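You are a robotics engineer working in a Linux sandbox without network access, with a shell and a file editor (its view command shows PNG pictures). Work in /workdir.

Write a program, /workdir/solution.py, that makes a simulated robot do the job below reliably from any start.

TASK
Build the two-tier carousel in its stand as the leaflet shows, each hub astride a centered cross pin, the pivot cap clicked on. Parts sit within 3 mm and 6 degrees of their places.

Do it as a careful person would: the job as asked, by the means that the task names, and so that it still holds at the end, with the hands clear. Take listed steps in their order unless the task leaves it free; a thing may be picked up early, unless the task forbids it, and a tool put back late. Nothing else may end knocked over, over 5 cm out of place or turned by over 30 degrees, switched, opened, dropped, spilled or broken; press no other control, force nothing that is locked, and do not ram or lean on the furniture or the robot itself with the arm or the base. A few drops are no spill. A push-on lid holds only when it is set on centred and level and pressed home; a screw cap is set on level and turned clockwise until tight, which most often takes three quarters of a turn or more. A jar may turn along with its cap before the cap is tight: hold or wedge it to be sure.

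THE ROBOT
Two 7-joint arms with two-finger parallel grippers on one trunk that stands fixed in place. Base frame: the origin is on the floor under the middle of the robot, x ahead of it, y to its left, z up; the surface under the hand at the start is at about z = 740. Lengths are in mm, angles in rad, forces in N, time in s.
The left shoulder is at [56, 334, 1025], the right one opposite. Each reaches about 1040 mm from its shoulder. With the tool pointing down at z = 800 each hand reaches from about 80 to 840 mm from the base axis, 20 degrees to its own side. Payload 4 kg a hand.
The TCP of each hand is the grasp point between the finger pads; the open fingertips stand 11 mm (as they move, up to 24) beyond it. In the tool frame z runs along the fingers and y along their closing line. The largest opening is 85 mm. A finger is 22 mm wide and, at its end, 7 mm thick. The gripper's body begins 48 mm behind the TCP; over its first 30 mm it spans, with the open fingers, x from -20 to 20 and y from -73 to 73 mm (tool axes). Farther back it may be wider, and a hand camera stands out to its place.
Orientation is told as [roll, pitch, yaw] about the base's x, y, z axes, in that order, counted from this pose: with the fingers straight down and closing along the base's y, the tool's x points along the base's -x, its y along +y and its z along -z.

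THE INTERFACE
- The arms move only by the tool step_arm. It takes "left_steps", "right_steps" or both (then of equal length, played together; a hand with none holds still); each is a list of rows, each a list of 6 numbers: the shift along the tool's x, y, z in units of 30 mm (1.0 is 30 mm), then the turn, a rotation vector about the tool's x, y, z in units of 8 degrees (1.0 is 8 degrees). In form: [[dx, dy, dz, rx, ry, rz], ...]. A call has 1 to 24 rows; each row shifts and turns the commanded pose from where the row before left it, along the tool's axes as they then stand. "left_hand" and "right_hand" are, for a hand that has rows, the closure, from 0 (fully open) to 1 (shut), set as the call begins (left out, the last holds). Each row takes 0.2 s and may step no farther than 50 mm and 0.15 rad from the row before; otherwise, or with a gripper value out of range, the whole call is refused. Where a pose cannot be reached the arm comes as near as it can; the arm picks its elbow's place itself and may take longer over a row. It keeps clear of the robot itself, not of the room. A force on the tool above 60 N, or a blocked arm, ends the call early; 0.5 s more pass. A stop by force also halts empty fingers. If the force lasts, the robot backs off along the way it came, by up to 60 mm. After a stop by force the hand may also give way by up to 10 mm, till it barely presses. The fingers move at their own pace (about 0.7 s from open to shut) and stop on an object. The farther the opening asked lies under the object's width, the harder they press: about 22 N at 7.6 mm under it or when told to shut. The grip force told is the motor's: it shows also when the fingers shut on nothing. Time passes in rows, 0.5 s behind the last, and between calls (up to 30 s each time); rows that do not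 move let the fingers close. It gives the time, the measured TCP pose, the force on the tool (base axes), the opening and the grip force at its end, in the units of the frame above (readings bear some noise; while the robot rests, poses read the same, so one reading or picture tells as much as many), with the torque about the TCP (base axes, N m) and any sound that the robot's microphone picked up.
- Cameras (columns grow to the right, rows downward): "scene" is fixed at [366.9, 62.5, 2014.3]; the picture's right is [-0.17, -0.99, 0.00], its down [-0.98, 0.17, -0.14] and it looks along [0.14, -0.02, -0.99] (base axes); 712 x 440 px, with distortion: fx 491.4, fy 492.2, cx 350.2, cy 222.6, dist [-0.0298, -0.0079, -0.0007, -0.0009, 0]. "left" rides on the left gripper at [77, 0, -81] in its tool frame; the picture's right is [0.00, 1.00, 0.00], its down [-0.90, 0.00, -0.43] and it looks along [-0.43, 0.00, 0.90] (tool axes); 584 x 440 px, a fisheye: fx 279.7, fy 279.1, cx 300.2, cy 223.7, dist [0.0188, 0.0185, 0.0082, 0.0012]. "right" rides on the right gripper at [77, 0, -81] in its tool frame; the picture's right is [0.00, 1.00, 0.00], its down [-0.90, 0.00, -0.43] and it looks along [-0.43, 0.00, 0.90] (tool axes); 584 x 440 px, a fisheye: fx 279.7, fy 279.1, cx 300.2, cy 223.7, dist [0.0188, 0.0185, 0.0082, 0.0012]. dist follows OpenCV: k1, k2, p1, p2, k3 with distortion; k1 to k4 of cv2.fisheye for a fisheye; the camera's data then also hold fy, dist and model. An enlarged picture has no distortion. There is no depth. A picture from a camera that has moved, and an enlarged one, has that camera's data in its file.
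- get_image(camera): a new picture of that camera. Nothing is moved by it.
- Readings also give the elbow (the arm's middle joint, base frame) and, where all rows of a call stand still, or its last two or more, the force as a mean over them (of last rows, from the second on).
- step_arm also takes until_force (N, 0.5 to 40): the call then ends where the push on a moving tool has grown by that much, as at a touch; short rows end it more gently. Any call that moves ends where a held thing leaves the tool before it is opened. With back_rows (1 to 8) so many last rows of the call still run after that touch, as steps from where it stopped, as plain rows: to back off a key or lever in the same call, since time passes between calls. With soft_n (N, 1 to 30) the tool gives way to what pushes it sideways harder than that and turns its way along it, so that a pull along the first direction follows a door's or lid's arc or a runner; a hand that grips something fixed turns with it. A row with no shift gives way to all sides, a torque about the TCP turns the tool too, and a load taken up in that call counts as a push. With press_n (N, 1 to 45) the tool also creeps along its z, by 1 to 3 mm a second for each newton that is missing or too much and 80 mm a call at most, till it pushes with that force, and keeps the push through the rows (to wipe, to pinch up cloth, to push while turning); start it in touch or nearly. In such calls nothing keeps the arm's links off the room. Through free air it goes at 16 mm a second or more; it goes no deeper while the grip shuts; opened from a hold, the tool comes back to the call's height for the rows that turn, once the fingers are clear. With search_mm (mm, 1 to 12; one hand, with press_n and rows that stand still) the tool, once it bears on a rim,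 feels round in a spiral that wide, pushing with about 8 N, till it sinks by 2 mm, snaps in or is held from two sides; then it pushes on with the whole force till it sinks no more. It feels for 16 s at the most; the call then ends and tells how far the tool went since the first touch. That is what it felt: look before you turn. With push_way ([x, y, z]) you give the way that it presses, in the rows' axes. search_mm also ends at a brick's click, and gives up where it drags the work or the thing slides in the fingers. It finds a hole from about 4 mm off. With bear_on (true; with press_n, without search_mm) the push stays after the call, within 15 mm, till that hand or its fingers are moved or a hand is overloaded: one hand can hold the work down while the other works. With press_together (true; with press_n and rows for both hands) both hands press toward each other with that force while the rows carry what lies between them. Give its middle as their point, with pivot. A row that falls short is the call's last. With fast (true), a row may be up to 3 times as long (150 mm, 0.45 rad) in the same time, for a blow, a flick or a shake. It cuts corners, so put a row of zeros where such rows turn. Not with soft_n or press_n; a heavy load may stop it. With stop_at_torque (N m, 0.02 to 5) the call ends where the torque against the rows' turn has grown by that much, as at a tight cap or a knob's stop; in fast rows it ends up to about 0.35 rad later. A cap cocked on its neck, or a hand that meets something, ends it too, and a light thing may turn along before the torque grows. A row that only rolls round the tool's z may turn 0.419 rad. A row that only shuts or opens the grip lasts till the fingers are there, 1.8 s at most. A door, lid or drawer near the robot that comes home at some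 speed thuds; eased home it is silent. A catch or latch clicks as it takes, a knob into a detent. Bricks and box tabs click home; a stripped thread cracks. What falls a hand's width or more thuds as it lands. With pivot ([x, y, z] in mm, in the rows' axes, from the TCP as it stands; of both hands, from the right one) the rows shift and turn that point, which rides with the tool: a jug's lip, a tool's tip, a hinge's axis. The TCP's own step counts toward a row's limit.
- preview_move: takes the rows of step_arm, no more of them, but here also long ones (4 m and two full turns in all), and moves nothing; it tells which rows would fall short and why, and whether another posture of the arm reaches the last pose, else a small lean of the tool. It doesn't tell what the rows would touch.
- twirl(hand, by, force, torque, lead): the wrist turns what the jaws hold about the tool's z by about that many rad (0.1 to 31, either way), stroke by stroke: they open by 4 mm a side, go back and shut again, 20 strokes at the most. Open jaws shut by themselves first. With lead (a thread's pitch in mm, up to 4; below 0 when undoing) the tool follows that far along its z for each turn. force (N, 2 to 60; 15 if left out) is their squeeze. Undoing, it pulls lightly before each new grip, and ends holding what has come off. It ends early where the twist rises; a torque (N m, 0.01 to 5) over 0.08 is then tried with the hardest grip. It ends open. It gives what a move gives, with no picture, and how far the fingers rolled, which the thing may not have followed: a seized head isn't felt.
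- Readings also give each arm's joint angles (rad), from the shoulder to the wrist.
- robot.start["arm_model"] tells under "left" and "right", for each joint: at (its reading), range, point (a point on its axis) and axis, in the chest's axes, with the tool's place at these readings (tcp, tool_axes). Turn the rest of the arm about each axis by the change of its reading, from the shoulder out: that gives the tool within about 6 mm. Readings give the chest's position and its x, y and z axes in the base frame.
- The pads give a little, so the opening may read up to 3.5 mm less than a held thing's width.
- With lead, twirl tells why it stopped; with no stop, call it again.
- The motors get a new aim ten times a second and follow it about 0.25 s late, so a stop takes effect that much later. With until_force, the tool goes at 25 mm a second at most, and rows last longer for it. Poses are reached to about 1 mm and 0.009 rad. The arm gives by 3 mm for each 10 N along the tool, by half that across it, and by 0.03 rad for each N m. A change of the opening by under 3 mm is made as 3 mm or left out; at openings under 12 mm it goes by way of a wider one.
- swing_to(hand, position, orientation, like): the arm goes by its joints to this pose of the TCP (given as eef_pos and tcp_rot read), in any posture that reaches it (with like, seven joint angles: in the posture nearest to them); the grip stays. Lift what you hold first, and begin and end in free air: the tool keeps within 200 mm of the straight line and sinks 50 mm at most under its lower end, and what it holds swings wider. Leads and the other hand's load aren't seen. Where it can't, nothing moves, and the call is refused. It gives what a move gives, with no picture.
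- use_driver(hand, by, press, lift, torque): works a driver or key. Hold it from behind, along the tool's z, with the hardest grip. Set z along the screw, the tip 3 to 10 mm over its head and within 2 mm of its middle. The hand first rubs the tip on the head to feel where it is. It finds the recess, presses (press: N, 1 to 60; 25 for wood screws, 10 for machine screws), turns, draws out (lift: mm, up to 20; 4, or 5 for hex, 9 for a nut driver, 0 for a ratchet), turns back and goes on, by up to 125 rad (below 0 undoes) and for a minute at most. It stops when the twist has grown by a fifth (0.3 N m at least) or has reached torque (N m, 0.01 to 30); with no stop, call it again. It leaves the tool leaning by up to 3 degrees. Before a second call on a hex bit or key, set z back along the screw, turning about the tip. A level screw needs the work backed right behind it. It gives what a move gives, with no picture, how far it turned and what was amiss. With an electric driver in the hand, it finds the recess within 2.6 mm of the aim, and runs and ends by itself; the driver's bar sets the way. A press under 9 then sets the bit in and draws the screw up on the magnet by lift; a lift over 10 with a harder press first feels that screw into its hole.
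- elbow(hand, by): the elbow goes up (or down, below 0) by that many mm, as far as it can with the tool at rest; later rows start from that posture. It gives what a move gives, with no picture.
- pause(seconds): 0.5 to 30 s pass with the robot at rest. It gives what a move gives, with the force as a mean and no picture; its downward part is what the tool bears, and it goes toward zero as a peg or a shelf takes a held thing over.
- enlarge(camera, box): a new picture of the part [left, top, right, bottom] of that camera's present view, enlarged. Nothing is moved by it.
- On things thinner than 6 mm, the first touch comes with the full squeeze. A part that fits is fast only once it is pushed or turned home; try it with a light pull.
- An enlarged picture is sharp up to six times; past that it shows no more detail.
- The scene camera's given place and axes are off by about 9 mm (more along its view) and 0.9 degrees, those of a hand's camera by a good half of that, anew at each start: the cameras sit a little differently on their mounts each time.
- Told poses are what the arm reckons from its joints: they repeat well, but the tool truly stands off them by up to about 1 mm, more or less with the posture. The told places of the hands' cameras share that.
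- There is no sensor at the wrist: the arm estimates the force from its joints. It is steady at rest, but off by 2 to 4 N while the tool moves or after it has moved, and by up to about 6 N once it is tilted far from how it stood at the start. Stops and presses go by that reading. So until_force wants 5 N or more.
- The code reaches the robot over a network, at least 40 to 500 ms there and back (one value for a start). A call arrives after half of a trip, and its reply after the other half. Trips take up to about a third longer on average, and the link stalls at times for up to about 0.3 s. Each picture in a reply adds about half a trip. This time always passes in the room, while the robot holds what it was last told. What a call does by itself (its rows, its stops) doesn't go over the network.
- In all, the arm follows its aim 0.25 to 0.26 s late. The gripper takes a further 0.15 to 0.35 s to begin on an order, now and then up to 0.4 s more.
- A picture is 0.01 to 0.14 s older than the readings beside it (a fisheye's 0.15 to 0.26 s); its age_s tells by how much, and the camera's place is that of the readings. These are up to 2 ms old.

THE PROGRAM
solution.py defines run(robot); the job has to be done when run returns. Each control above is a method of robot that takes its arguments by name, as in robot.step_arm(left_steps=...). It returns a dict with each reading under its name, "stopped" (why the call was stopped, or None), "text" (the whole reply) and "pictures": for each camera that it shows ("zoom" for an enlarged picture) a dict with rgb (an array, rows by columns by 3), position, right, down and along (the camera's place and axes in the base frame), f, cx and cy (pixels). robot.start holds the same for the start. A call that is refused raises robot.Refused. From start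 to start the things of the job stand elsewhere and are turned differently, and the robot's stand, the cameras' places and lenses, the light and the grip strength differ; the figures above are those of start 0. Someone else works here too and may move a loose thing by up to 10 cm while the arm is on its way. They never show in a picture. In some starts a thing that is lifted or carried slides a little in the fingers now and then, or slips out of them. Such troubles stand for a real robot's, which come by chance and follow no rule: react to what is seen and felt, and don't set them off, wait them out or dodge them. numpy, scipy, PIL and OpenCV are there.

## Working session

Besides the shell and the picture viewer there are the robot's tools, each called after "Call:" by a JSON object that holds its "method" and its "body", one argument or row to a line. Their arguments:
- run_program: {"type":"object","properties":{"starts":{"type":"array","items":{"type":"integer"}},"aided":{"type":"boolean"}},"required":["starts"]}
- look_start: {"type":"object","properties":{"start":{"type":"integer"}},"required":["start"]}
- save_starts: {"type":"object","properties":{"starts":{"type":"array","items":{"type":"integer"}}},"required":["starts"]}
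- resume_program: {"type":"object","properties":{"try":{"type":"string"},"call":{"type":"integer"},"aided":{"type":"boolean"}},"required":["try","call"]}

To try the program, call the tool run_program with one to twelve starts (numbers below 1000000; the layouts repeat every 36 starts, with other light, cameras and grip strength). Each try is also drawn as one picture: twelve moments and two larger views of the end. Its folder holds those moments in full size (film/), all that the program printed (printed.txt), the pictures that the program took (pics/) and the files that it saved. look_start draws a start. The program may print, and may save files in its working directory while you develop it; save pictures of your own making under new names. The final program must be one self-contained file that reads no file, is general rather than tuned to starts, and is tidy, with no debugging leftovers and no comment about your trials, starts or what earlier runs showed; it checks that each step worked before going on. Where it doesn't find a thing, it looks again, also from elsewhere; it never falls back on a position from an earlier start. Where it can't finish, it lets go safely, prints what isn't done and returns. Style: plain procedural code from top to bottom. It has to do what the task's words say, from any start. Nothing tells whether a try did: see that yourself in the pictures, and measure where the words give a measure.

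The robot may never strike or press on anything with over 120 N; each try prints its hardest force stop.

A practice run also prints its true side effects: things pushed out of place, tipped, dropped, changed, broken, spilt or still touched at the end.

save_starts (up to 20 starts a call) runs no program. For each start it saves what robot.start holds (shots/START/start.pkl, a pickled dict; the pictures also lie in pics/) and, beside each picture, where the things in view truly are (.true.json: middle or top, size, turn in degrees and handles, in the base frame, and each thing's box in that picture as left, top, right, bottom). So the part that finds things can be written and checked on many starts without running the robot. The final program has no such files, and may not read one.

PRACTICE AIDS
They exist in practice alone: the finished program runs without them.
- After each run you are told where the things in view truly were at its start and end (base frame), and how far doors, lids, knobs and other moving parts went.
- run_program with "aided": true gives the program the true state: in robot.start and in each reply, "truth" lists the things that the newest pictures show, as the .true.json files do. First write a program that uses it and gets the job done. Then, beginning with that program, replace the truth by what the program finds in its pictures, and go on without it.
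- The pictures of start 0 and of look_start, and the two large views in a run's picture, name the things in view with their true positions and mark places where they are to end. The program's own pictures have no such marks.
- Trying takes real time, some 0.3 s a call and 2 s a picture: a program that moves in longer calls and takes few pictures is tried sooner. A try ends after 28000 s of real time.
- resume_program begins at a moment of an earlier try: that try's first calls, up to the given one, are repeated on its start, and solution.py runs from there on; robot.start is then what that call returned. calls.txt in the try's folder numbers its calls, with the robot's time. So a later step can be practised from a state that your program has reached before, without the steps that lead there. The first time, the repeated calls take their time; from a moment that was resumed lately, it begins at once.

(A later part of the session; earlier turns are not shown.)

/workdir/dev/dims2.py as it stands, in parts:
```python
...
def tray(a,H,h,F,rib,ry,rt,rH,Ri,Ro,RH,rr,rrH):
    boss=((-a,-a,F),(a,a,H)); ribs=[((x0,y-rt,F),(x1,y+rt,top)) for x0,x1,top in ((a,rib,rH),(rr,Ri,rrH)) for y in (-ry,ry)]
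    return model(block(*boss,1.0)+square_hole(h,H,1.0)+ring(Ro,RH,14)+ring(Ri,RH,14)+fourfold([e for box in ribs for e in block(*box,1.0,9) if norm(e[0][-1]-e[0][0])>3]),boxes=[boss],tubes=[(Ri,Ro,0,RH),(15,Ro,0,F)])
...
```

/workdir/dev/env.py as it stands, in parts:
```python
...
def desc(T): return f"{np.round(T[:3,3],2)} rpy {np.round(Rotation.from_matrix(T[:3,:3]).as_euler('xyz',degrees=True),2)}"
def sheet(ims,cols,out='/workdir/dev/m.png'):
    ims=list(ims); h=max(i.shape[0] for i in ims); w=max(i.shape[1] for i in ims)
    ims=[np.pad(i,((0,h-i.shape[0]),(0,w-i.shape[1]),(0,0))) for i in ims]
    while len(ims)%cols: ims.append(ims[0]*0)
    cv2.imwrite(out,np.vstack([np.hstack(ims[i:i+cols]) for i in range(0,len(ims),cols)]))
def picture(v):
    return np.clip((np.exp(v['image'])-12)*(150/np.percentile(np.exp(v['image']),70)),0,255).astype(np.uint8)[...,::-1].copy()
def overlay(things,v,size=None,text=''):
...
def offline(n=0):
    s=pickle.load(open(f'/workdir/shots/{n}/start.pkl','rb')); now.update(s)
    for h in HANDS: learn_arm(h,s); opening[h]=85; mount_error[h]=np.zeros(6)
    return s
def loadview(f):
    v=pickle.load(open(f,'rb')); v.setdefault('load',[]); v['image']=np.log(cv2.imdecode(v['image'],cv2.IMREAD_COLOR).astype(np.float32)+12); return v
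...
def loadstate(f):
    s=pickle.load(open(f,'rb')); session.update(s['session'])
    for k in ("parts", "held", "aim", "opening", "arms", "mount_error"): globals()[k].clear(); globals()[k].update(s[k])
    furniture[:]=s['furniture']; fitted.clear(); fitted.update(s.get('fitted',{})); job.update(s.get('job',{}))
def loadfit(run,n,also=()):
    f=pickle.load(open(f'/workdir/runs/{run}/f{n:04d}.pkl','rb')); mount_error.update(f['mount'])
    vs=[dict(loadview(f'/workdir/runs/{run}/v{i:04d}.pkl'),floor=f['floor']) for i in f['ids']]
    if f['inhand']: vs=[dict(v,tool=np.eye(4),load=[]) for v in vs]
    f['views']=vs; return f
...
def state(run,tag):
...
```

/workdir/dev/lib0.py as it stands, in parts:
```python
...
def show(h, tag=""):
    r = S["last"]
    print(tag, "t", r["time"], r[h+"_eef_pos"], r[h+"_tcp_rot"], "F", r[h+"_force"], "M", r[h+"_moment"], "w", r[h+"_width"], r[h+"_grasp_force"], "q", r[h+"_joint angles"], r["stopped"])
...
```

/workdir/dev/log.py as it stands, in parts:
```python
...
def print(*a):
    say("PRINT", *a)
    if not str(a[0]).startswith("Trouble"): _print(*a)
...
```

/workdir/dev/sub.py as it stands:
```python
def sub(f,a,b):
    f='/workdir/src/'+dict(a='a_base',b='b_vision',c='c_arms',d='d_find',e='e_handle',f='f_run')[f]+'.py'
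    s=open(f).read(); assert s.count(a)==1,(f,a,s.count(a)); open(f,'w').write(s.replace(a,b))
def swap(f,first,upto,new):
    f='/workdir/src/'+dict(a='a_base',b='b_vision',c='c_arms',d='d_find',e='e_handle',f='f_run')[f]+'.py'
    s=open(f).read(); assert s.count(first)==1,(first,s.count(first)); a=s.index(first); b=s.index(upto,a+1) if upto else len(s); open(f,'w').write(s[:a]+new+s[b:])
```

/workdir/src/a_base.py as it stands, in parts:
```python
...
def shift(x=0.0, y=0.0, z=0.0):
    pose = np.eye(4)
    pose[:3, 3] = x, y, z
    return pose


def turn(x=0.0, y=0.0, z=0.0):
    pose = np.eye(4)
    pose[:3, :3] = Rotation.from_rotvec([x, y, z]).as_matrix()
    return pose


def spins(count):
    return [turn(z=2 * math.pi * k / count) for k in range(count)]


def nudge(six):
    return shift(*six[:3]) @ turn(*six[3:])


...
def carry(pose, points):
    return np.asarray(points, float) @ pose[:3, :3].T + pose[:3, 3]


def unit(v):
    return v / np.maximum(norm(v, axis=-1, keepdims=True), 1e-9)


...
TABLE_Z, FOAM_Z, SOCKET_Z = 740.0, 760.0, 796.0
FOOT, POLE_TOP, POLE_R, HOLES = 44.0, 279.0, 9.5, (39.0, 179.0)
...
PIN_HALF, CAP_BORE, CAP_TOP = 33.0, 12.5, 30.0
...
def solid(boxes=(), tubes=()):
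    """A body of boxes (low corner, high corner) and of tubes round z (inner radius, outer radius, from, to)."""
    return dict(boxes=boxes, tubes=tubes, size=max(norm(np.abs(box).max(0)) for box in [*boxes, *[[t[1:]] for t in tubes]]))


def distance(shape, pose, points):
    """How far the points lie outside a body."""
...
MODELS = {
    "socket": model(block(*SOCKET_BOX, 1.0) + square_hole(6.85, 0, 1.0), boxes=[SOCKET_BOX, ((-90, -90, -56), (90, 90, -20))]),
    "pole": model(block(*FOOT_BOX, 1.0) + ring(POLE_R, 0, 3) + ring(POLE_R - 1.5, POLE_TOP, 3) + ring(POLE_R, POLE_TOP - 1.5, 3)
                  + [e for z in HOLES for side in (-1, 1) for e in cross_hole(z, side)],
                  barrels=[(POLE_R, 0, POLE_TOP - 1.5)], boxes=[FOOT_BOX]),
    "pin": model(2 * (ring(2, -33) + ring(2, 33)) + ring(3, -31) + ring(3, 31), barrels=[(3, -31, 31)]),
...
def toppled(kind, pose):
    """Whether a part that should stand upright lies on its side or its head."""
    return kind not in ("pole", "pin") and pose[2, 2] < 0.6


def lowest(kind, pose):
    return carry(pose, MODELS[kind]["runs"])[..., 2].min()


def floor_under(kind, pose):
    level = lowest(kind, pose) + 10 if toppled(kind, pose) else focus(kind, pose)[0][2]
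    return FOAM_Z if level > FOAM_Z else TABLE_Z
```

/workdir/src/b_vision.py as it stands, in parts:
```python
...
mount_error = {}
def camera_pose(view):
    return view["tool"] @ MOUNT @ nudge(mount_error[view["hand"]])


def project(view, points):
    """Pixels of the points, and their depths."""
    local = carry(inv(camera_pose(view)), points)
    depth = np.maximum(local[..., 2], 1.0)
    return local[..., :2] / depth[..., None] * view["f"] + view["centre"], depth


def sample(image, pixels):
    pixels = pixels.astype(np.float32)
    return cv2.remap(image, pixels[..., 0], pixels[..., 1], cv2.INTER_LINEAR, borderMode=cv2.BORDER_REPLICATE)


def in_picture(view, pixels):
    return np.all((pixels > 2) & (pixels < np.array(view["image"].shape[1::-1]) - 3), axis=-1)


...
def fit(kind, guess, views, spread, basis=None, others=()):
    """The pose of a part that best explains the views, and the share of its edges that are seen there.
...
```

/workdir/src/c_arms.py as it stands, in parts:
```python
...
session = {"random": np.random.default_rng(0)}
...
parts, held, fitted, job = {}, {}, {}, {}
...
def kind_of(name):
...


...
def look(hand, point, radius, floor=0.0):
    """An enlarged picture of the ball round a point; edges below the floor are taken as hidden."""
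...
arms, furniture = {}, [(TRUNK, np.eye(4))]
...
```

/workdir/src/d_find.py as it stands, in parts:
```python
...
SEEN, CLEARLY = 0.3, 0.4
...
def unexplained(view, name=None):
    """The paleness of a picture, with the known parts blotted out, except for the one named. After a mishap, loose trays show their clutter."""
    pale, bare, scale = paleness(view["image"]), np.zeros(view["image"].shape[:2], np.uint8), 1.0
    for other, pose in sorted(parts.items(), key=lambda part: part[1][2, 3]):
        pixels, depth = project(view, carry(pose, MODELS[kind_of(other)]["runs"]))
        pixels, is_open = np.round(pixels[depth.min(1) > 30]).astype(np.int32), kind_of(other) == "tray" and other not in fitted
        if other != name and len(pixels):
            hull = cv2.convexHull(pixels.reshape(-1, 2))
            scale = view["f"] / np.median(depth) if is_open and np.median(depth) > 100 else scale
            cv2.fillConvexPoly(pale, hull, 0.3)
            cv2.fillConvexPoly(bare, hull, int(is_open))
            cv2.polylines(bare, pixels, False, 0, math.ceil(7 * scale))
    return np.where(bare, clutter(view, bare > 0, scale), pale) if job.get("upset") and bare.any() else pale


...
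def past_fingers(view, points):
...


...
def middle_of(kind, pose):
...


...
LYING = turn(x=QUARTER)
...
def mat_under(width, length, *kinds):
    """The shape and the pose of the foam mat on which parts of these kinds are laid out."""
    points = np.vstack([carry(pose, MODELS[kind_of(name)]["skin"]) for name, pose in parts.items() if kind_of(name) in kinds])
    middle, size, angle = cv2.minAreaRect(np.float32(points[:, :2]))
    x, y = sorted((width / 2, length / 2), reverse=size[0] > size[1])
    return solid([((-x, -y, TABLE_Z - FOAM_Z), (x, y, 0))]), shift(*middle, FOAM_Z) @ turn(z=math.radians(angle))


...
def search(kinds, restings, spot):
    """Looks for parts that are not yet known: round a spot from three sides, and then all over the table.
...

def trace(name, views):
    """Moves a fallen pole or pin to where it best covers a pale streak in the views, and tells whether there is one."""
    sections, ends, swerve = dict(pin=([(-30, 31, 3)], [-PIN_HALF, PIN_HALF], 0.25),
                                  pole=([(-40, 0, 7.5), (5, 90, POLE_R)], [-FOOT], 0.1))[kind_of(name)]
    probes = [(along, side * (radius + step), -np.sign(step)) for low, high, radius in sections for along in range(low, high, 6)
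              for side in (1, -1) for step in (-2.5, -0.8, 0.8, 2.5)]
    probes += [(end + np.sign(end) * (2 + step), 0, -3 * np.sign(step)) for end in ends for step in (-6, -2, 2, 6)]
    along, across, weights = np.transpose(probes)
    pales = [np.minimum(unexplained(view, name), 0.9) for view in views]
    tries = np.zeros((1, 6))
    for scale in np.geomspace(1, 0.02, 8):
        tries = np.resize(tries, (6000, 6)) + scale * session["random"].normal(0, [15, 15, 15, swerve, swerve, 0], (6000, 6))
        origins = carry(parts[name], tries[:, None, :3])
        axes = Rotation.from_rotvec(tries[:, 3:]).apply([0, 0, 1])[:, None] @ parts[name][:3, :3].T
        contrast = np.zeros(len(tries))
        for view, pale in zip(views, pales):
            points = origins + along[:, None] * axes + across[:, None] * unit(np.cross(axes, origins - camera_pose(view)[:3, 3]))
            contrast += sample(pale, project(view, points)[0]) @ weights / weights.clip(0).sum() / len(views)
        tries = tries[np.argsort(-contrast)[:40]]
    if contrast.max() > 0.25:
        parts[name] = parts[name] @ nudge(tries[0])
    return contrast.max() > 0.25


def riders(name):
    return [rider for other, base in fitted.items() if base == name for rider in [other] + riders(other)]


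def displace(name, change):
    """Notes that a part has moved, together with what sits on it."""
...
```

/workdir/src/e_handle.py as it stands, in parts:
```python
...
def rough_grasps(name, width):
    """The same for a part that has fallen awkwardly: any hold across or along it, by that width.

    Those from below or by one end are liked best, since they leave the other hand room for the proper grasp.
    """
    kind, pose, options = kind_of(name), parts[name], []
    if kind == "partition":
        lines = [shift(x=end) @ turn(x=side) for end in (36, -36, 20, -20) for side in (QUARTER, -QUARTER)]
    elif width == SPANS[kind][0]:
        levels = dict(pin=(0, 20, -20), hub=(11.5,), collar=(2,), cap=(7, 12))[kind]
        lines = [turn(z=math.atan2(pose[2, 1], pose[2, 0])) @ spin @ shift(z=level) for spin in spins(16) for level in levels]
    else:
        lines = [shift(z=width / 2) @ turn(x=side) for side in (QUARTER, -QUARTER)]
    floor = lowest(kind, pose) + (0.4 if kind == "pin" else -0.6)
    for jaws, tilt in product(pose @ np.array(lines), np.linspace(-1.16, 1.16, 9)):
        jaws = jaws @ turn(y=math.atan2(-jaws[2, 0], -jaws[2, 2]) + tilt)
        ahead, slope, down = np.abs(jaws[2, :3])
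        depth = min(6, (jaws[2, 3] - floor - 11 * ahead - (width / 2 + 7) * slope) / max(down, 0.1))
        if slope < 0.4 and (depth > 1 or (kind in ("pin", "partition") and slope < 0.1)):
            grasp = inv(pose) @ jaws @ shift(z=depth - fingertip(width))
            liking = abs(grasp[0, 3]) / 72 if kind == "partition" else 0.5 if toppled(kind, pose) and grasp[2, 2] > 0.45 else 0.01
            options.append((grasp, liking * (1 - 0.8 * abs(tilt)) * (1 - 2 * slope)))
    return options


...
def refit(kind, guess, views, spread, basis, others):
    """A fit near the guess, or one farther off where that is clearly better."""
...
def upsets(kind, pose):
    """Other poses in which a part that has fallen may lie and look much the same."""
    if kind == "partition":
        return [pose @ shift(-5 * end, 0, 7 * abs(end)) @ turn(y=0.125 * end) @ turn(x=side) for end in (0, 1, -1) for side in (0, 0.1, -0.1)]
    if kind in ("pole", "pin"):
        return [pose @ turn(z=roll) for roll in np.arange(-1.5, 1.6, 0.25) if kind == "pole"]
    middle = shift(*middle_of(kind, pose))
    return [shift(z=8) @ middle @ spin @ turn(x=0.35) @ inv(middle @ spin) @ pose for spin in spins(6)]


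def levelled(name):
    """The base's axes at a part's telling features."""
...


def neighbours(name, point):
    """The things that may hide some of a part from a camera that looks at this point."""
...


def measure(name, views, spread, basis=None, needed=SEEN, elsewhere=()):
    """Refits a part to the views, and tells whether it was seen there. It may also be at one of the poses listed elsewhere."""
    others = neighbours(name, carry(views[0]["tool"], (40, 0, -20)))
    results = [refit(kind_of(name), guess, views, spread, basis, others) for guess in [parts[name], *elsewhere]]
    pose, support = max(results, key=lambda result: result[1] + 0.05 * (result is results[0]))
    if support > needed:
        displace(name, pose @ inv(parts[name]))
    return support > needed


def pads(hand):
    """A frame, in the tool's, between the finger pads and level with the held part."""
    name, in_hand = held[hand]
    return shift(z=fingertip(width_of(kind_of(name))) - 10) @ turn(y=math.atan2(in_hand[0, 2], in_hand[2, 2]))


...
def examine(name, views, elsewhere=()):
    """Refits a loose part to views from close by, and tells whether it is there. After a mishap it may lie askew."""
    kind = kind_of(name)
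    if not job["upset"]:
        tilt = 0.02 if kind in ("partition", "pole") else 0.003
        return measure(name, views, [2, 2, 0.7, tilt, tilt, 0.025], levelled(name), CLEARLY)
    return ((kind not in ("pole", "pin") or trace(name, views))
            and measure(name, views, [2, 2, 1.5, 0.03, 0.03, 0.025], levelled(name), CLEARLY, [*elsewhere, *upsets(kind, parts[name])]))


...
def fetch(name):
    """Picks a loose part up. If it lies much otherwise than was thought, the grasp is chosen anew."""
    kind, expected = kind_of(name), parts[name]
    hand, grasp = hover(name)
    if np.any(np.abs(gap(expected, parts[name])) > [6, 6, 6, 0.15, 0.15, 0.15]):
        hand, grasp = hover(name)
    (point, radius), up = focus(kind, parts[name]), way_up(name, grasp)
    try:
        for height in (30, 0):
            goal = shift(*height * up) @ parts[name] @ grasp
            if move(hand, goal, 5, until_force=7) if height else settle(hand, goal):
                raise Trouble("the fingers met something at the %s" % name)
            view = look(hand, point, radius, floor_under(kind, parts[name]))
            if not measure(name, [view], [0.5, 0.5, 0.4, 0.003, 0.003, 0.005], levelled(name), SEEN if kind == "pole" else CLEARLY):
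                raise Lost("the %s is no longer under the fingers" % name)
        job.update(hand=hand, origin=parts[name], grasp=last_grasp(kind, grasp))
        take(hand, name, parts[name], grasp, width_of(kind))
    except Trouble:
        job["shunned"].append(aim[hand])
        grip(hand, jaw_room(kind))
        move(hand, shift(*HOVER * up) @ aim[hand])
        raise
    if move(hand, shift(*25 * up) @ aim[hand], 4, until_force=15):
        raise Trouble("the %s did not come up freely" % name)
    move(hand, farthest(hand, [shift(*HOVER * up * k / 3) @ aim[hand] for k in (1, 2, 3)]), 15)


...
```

View /workdir/dev/m.png

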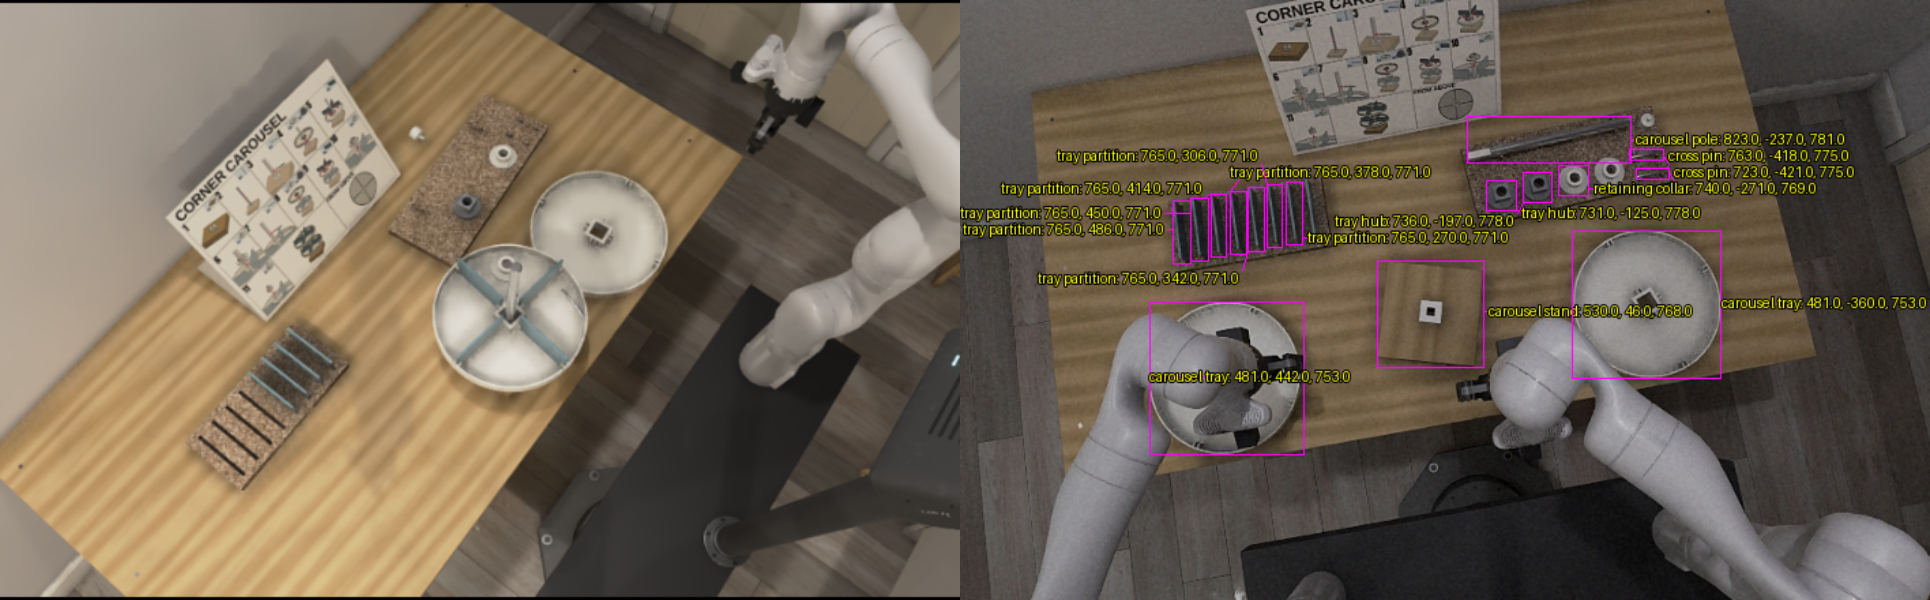

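```bash
cd /workdir; cat > dev/p1.py <<'E'
exec(open('/workdir/dev/sub.py').read())
# (a) wider blots for partitions
sub('d','''            scale = view["f"] / np.median(depth) if is_open and np.median(depth) > 100 else scale
            cv2.fillConvexPoly(pale, hull, 0.3)
''','''            scale = view["f"] / np.median(depth) if is_open and np.median(depth) > 100 else scale
            cv2.fillConvexPoly(pale, hull, 0.3)
            if kind_of(other) == "partition" and job.get("upset"):
                cv2.polylines(pale, [hull], True, 0.3, math.ceil(9 * view["f"] / max(100, np.median(depth))))
''')
sub('d','''solid([((-x, -y, TABLE_Z - FOAM_Z), (x, y, 0))])''','''solid([((-x, -y, -60), (x, y, 0))])''')
swap('d','def trace(name, views):','def riders(name):','''def trace(name, views, level=False):
    """Moves a fallen pole or pin, level if so told, to where it best covers a pale streak in the views. Tells whether there is one."""
    sections, ends, swerve = dict(pin=([(-30, 31, 3)], [-PIN_HALF, PIN_HALF], 0.25),
                                  pole=([(-40, 0, 7.5), (5, 90, POLE_R)], [-FOOT], 0.1))[kind_of(name)]
    probes = [(along, side * (radius + step), -np.sign(step)) for low, high, radius in sections for along in range(low, high, 6)
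              for side in (1, -1) for step in (-2.5, -0.8, 0.8, 2.5)]
    probes += [(end + np.sign(end) * (2 + step), 0, -3 * np.sign(step)) for end in ends for step in (-6, -2, 2, 6)]
    along, across, weights = np.transpose(probes)
    pales = [np.minimum(unexplained(view, name), 0.9) for view in views]
    tries, spread = np.zeros((1, 6)), [6, 0, 6, 0, 0.1, 0] if level else [15, 15, 15, swerve, swerve, 0]
    for scale in np.geomspace(1, 0.02, 8):
        tries = np.resize(tries, (6000, 6)) + scale * session["random"].normal(0, spread, (6000, 6))
        origins = carry(parts[name], tries[:, None, :3])
        axes = Rotation.from_rotvec(tries[:, 3:]).apply([0, 0, 1])[:, None] @ parts[name][:3, :3].T
        contrast = np.zeros(len(tries))
        for view, pale in zip(views, pales):
            points = origins + along[:, None] * axes + across[:, None] * unit(np.cross(axes, origins - camera_pose(view)[:3, 3]))
            contrast += sample(pale, project(view, points)[0]) @ weights / weights.clip(0).sum() / len(views)
        tries = tries[np.argsort(-contrast)[:40]]
    if contrast.max() > 0.25:
        parts[name] = parts[name] @ nudge(tries[0])
    return contrast.max() > 0.25


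def room_round(name, points):
    """How far these points are from the table, the mats and the parts other than the one named."""
    things = furniture[2:] + [(MODELS[kind_of(other)], pose) for other, pose in parts.items() if other != name]
    return np.min([points[..., 2] - TABLE_Z] + [distance(shape, pose, points) for shape, pose in things], 0)


def can_lie(name, pose):
    """Whether a small loose part can be at a pose: it rests on something, is not sunk into it, and is not where another part is."""
    kind = kind_of(name)
    if kind in ("pole", "tray"):
        return True
    room, above = room_round(name, carry(pose, MODELS[kind]["runs"])).min(), middle_of(kind, pose) + (0, 0, 7)
    in_slot = kind == "partition" and not toppled(kind, pose)
    return (-20 if in_slot else -10) < room < 6 and all(distance(MODELS[kind_of(other)], where, above) > 6
                                                        for other, where in parts.items() if other != name)


def bare_pin(name):
    """The level pose of a part if it is a pin that lies on wood or in a tray. It mirrors those, so its edges hardly show."""
    pose = parts[name]
    plumb = pose[:3, 3] - np.outer(np.arange(0, 8, 0.2), (0, 0, 1))
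    ground = plumb[room_round(name, plumb) < 0]
    if kind_of(name) != "pin" or abs(pose[2, 2]) > 0.25 or not len(ground) or abs(ground[0, 2] - FOAM_Z) < 1:
        return None
    return shift(*ground[0] + (0, 0, 3.1)) @ turn(z=math.atan2(pose[0, 2], -pose[1, 2])) @ LYING


''')
# (c)
sub('e','''floor = lowest(kind, pose) + (0.4''','''floor = max(lowest(kind, pose), floor_under(kind, pose)) + (0.4''')
sub('e','''    middle = shift(*middle_of(kind, pose))
    return [shift(z=8) @ middle @ spin @ turn(x=0.35) @ inv(middle @ spin) @ pose for spin in spins(6)]
''','''    middle, flipped = shift(*middle_of(kind, pose)), [pose @ shift(z=4) @ turn(x=math.pi)] * (kind == "collar")
    return flipped + [shift(z=8) @ middle @ spin @ turn(x=0.35) @ inv(middle @ spin) @ pose for spin in spins(6)]
''')
swap('e','def measure(name, views','def pads(hand):','''def measure(name, views, spread, basis=None, needed=SEEN, elsewhere=(), fallen=False):
    """Refits a part to the views, and tells whether it was seen there. It may also be at one of the poses listed elsewhere."""
    others = neighbours(name, carry(views[0]["tool"], (40, 0, -20)))
    results = [refit(kind_of(name), guess, views, spread, basis, others) for guess in [parts[name], *elsewhere]]
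    results = [(pose, support * (not fallen or can_lie(name, pose))) for pose, support in results]
    pose, support = max(results, key=lambda result: result[1] + 0.05 * (result is results[0]))
    if support > needed:
        displace(name, pose @ inv(parts[name]))
    return support > needed


''')
sub('e','''    return ((kind not in ("pole", "pin") or trace(name, views))
            and measure(name, views, [2, 2, 1.5, 0.03, 0.03, 0.025], levelled(name), CLEARLY, [*elsewhere, *upsets(kind, parts[name])]))
''','''    if kind in ("pole", "pin") and not trace(name, views):
        return False
    if bare_pin(name) is not None:
        parts[name] = bare_pin(name)
        return trace(name, views, level=True) and can_lie(name, parts[name])
    return measure(name, views, [2, 2, 1.5, 0.03, 0.03, 0.025], levelled(name), CLEARLY, [*elsewhere, *upsets(kind, parts[name])], True)
''')
sub('e','''            view = look(hand, point, radius, floor_under(kind, parts[name]))
            if not measure(name, [view], [0.5, 0.5, 0.4, 0.003, 0.003, 0.005], levelled(name), SEEN if kind == "pole" else CLEARLY):
''','''            view, needed = look(hand, point, radius, floor_under(kind, parts[name])), SEEN if kind == "pole" else CLEARLY
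            if bare_pin(name) is None and not measure(name, [view], [0.5, 0.5, 0.4, 0.003, 0.003, 0.005], levelled(name), needed):
''')
E
python3 dev/p1.py; cat > dev/t1.py <<'E'
exec(open('/workdir/dev/env.py').read())
offline(0)
import os
def remat(): 
    for k in (-2,-1):
        b=furniture[k][0]['boxes'][0]; furniture[k]=(solid([((b[0][0],b[0][1],-60),b[1])]),furniture[k][1])
ims=[]
for run,tag,name,ns in (('034_start118','trouble3','pin 2',(208,209,210,212)),('034_start113','pole','pin 1',(15,17,20,21,24,25))):
  for n in ns:
    state(run,tag); remat(); job['upset']=True
    f=loadfit(run,n); parts[name]=f['guess']@nudge([2,2,2,0.03,0.03,0]); t=time.time()
    r=examine(name,f['views']); print(run,n,r,desc(parts[name]),round(time.time()-t,1))
    if r:
        for v in f['views']: ims.append(overlay([('pin',parts[name],[])],v,300,f"{run} {n}"))
sheet(ims,6)
E
python3 dev/t1.py
```

```text
034_start118 208 True [730.88  29.24 743.1 ] rpy [90.    0.   73.67] 1.3
034_start118 209 False [736.57 142.93 787.95] rpy [92.38  0.01 86.51] 0.6
034_start118 210 True [730.92  29.37 743.03] rpy [90.   0.  73.8] 1.2
034_start118 212 True [730.66  30.04 743.07] rpy [90.  0. 74.] 1.1
034_start113 15 True [419.03 -83.   742.97] rpy [90.    0.   56.46] 1.2
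034_start113 17 True [418.99 -83.   742.98] rpy [90.    0.   56.35] 1.2
034_start113 20 True [419.2  -82.85 742.91] rpy [90.    0.   56.02] 1.1
034_start113 21 True [418.92 -83.13 743.04] rpy [90.    0.   56.26] 1.1
034_start113 24 False [ 453.9  -397.27  758.06] rpy [  95.02   -0.5  -178.58] 1.0
034_start113 25 False [ 366.61 -392.17  726.31] rpy [ 2.99 19.39 46.28] 1.1
```

View /workdir/dev/m.png

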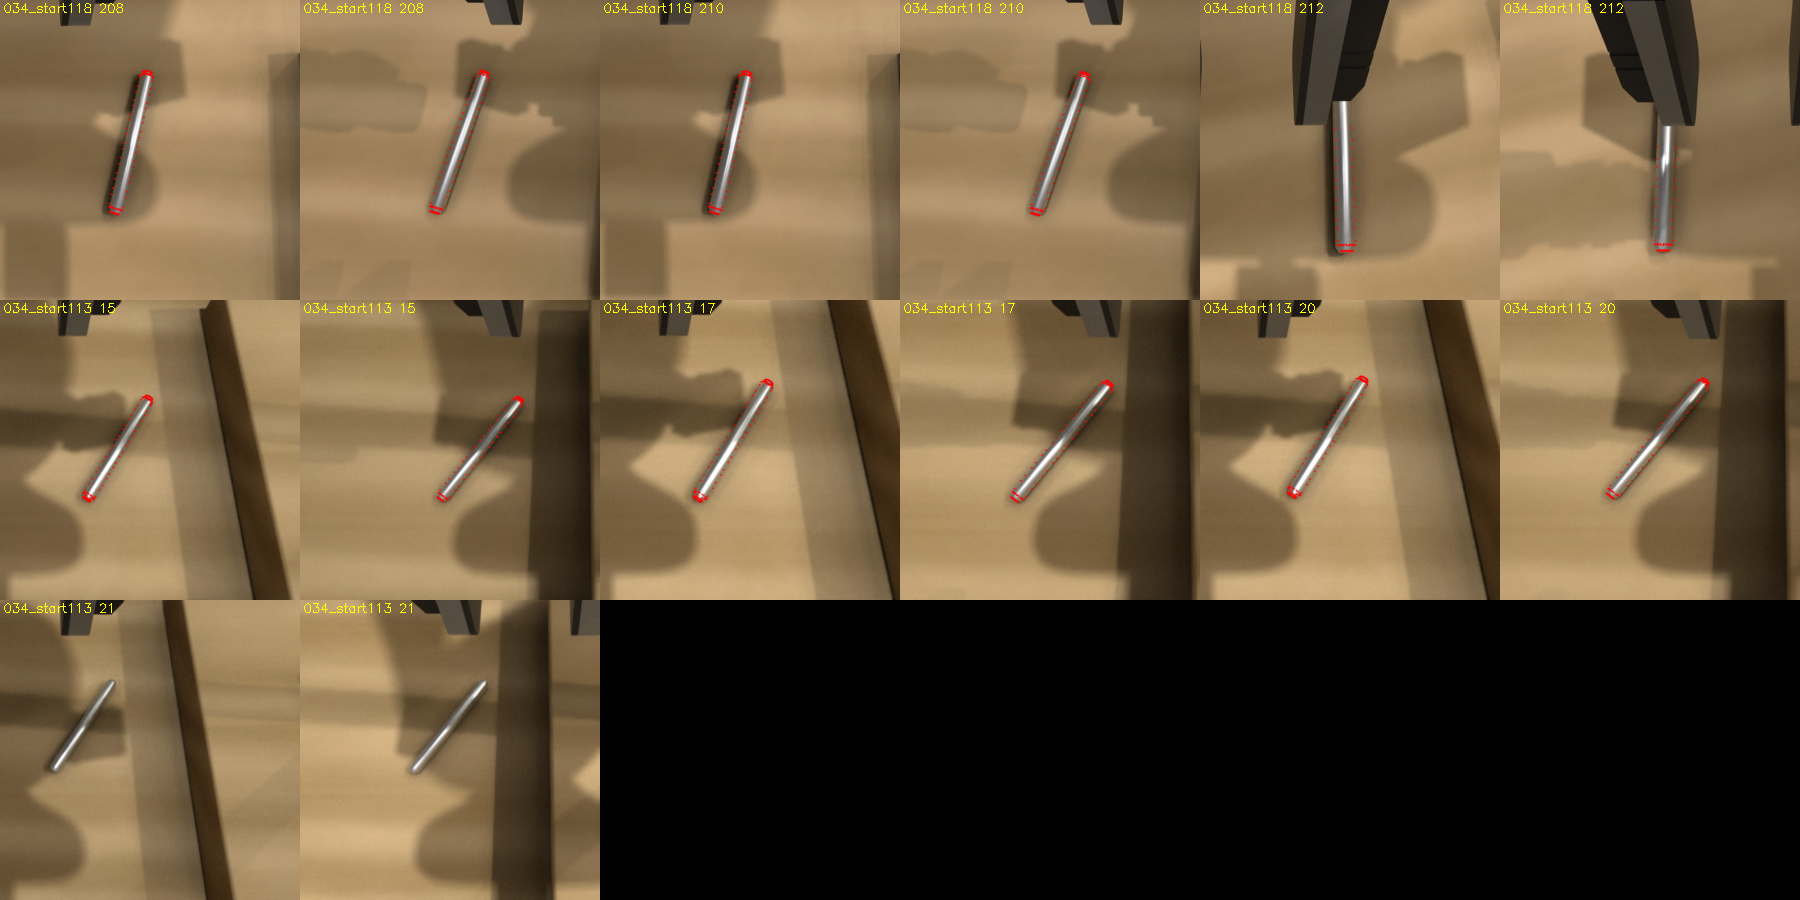

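```bash
cd /workdir; cat > dev/p2.py <<'E'
exec(open('/workdir/dev/sub.py').read())
sub('d','''    plumb = pose[:3, 3] - np.outer(np.arange(0, 8, 0.2), (0, 0, 1))
    ground = plumb[room_round(name, plumb) < 0]
    if kind_of(name) != "pin" or abs(pose[2, 2]) > 0.25 or not len(ground) or abs(ground[0, 2] - FOAM_Z) < 1:
        return None
    return shift(*ground[0] + (0, 0, 3.1)) @ turn(z=math.atan2(pose[0, 2], -pose[1, 2])) @ LYING
''','''    plumb = pose[:3, 3] - np.outer(np.arange(-4, 8, 0.2), (0, 0, 1))
    ground = np.argmax(room_round(name, plumb) < 0)
    if kind_of(name) != "pin" or abs(pose[2, 2]) > 0.25 or not ground or abs(plumb[ground, 2] - FOAM_Z) < 1:
        return None
    return shift(*plumb[ground] + (0, 0, 3.1)) @ turn(z=math.atan2(pose[0, 2], -pose[1, 2])) @ LYING
''')
sub('d','''        contrast = np.zeros(len(tries))
        for view, pale in zip(views, pales):
            points = origins + along[:, None] * axes + across[:, None] * unit(np.cross(axes, origins - camera_pose(view)[:3, 3]))
            contrast += sample(pale, project(view, points)[0]) @ weights / weights.clip(0).sum() / len(views)
        tries = tries[np.argsort(-contrast)[:40]]
    if contrast.max() > 0.25:
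        parts[name] = parts[name] @ nudge(tries[0])
    return contrast.max() > 0.25
''','''        shown = np.zeros((len(tries), len(probes)))
        for view, pale in zip(views, pales):
            points = origins + along[:, None] * axes + across[:, None] * unit(np.cross(axes, origins - camera_pose(view)[:3, 3]))
            shown += sample(pale, project(view, points)[0]) * weights / len(views)
        order = np.argsort(-shown.sum(1))
        tries = tries[order[:40]]
    sides = [shown[order[0], side].sum() / weights[side].clip(0).sum() for side in (across > 0, across < 0, across == 0)]
    DBG.append(np.array(sides))
    if np.mean(sides[:2]) < 0.25:
        return False
    parts[name] = parts[name] @ nudge(tries[0])
    return True
''')
E
python3 dev/p2.py; cat > dev/t1.py <<'E'
exec(open('/workdir/dev/env.py').read())
offline(0)
DBG=[]
def remat(): 
    for k in (-2,-1):
        b=furniture[k][0]['boxes'][0]; furniture[k]=(solid([((b[0][0],b[0][1],-60),b[1])]),furniture[k][1])
def laststate(run,call):
    best=None
    for l in open(f'/workdir/runs/{run}/log.txt'):
        m=re.match(r'SNAPSHOT (\S+) call (\d+)',l)
        if m and int(m[2])<=call: best=m[1]
    loadstate(f'/workdir/runs/{run}/s_{best}.pkl'); remat()
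if __name__=='__main__':
 for run in sorted(glob.glob('/workdir/runs/034_start*')):
  run=run.split('/')[-1]; L=open(f'/workdir/runs/{run}/log.txt').read().splitlines(); name=None; cnt=0
  for i,l in enumerate(L):
    if l.startswith('====='): name=l[6:]; cnt=0
    if l.startswith('  trace True') and name.startswith('pin'):
        cnt+=1
        if cnt>9: continue
        n=int(re.search(r'fit(\d+)',L[i+1])[1]); f=loadfit(run,n); laststate(run,f['ids'][0]); held.clear(); mount_error.update(f['mount']); job['upset']=True
        parts[name]=f['guess']; DBG.clear(); r=examine(name,f['views'])
        print(run[-3:],n,f"{f['support']:.2f}",r,desc(parts[name]),DBG)
E
python3 dev/t1.py
```

```text
108 23 0.38 True [ 509.69 -102.25  743.07] rpy [90.    0.   49.09] [array([0.5 , 0.53, 0.61]), array([0.48, 0.55, 0.61])]
108 24 0.42 True [ 509.94 -101.99  743.02] rpy [90.   0.  48.9] [array([0.39, 0.52, 0.52]), array([0.36, 0.55, 0.51])]
108 25 0.64 True [508.22 -99.74 742.94] rpy [90.    0.   49.19] [array([0.4 , 0.43, 0.5 ]), array([0.27, 0.55, 0.48])]
108 246 0.25 False [295.21  46.22 814.42] rpy [73.67 -3.36 -3.15] [array([0.68, 0.02, 0.08])]
108 247 0.00 False [ 615.77 -357.07  742.02] rpy [91.08  0.24  0.72] [array([0.3 , 0.16, 0.44])]
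108 248 0.29 False [ 355.96 -136.18  823.83] rpy [ 81.52  -0.67 176.79] [array([0.02, 0.83, 0.04])]
108 250 0.28 False [ 405.07 -464.62  757.47] rpy [72.72  3.1  57.22] [array([0.46, 0.49, 0.55])]
108 251 0.18 False [ 391.4  -268.8   765.03] rpy [ 84.29   0.65 132.31] [array([0.49, 0.  , 0.72])]
108 252 0.00 False [ 483.91 -284.55  692.58] rpy [ 41.94  -9.67 153.64] [array([0.31, 0.41, 0.67])]
108 253 0.15 False [ 409.5  -381.45  760.38] rpy [47.   -1.16 88.31] [array([0.45, 0.3 , 0.56])]
108 255 0.11 False [ 430.57 -269.08  811.75] rpy [ 26.52  -2.47 116.06] [array([0.44, 0.52, 0.6 ])]
108 257 0.18 False [ 475.59 -414.6   799.15] rpy [ 15.28 -15.22 105.66] [array([0.68, 0.48, 0.6 ])]
111 218 0.56 True [ 622.87 -169.88  742.91] rpy [90.    0.   -0.35] [array([0.69, 0.59, 0.81]), array([0.69, 0.57, 0.8 ])]
111 220 0.59 True [ 622.95 -167.23  742.93] rpy [90.    0.   -0.33] [array([0.72, 0.41, 0.8 ]), array([0.72, 0.4 , 0.8 ])]
111 223 0.43 True [ 616.84 -163.31  743.06] rpy [90.   0.  -0.7] [array([0.64, 0.44, 0.78]), array([0.65, 0.42, 0.77])]
111 224 0.46 True [ 616.78 -163.52  743.06] rpy [90.    0.   -0.65] [array([0.67, 0.38, 0.76]), array([0.67, 0.38, 0.76])]
113 15 0.31 True [419.07 -82.98 743.08] rpy [90.    0.   56.43] [array([0.48, 0.52, 0.65]), array([0.47, 0.53, 0.64])]
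113 17 0.34 True [419.01 -83.03 743.08] rpy [90.    0.   56.37] [array([0.45, 0.51, 0.66]), array([0.44, 0.52, 0.64])]
113 20 0.38 True [419.19 -82.84 742.91] rpy [90.  0. 56.] [array([0.39, 0.5 , 0.59]), array([0.38, 0.5 , 0.59])]
113 21 0.00 True [418.91 -83.13 743.  ] rpy [90.    0.   56.24] [array([0.56, 0.61, 0.73]), array([0.57, 0.6 , 0.69])]
113 24 0.12 False [ 454.27 -396.4   759.26] rpy [  93.27   -0.62 -178.96] [array([0.45, 0.84, 0.23])]
113 25 0.17 False [ 363.54 -388.58  720.6 ] rpy [26.71  9.13 41.73] [array([0.4 , 0.49, 0.37])]
113 26 0.13 False [407.86 532.42 760.84] rpy [93.89  7.13 89.06] [array([0.52, 0.2 , 0.59])]
113 27 0.00 False [ 538.92 -223.41  802.26] rpy [115.22   1.32  90.79] [array([0.39, 0.42, 0.35])]
113 29 0.27 False [442.77 408.01 772.12] rpy [13.74  1.09 35.56] [array([0.74, 0.36, 0.45])]
116 450 0.48 True [ 626.02 -454.46  760.35] rpy [90.42 -0.03 13.21] [array([0.51, 0.54, 0.66])]
116 455 0.57 True [ 627.6  -454.77  763.31] rpy [89.91  0.01 13.37] [array([0.5 , 0.47, 0.42])]
118 208 0.33 True [730.86  29.22 743.06] rpy [90.    0.   73.65] [array([0.55, 0.65, 0.8 ]), array([0.65, 0.54, 0.77])]
118 209 0.36 False [734.37 141.12 785.98] rpy [90.66  0.06 84.8 ] [array([0.05, 0.32, 0.46])]
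118 210 0.41 True [730.91  29.37 743.04] rpy [90.   -0.   73.78] [array([0.57, 0.62, 0.8 ]), array([0.62, 0.57, 0.77])]
118 212 0.35 True [730.63  30.04 743.06] rpy [90.    0.   73.98] [array([0.48, 0.47, 0.4 ]), array([0.34, 0.56, 0.39])]
118 213 0.35 False [783.13 138.52 768.13] rpy [87.22  0.02 84.39] [array([0.1 , 0.4 , 0.35])]
118 217 0.38 True [730.88  29.15 742.9 ] rpy [90.    0.   73.81] [array([0.62, 0.58, 0.81]), array([0.64, 0.56, 0.78])]
118 218 0.33 False [730.91 143.34 768.18] rpy [79.7  -0.16 82.65] [array([0.1 , 0.3 , 0.45])]
118 222 0.37 False [774.09 130.9  828.61] rpy [91.42 -0.02 84.74] [array([0.1 , 0.4 , 0.25])]
118 223 0.40 True [731.08  29.6  743.  ] rpy [90.    0.   73.62] [array([0.53, 0.65, 0.79]), array([0.53, 0.65, 0.77])]
121 166 0.20 False [ 548.03 -258.39  771.89] rpy [80.97  2.21 55.07] [array([0.48, 0.49, 0.58])]
```

```bash
cd /workdir; cat > dev/p3.py <<'E'
exec(open('/workdir/dev/sub.py').read())
sub('d','''    sides = [shown[order[0], side].sum() / weights[side].clip(0).sum() for side in (across > 0, across < 0, across == 0)]
    DBG.append(np.array(sides))
    if np.mean(sides[:2]) < 0.25:
''','''    contrasts = [shown[order[0], side].sum() / weights[side].clip(0).sum() for side in (across > 0, across < 0)]
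    if (min if level else np.mean)(contrasts) < 0.22:
''')
E
python3 dev/p3.py; cat > dev/t2.py <<'E'
exec(open('/workdir/dev/t1.py').read().split("if __name__")[0])
run='034_start111'; laststate(run,1000); held.clear(); parts.pop('hub 2',None); job['upset']=True
print([desc(p) for _,p in furniture[1:2]])
ims=[]
for n in range(994,1240):
    try: v=loadview(f'/workdir/runs/{run}/v{n:04d}.pkl')
    except FileNotFoundError: continue
    if v['f']<520:
        px,d=project(v,np.array([822,92,767.]))
        print(n,px,d,past_fingers(v,np.array([822,92,767.])),distance(*furniture[1],np.array([822,92,767.])))
        if in_picture(v,px):
            im=picture(v); cv2.circle(im,tuple(map(int,px)),30,(0,0,255),1); ims+= [im,cv2.cvtColor((np.clip(unexplained(v),0,1)*255).astype(np.uint8),cv2.COLOR_GRAY2BGR)]
sheet(ims[:6],3+1)
E
python3 dev/t2.py
```

```text
['[873.97 -46.82 740.  ] rpy [ 0.   26.93  0.  ]']
996 [102.57 295.51] 356.4013106508771 True 58.55933704414389
1067 [  5.9  253.65] 341.2618672741205 True 58.55933704414389
1115 [186.92 255.97] 352.8798812335448 True 58.55933704414389
1175 [209.2  262.58] 353.2586724874411 True 58.55933704414389
1233 [-48.2  260.47] 341.752682966837 False 58.55933704414389
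```

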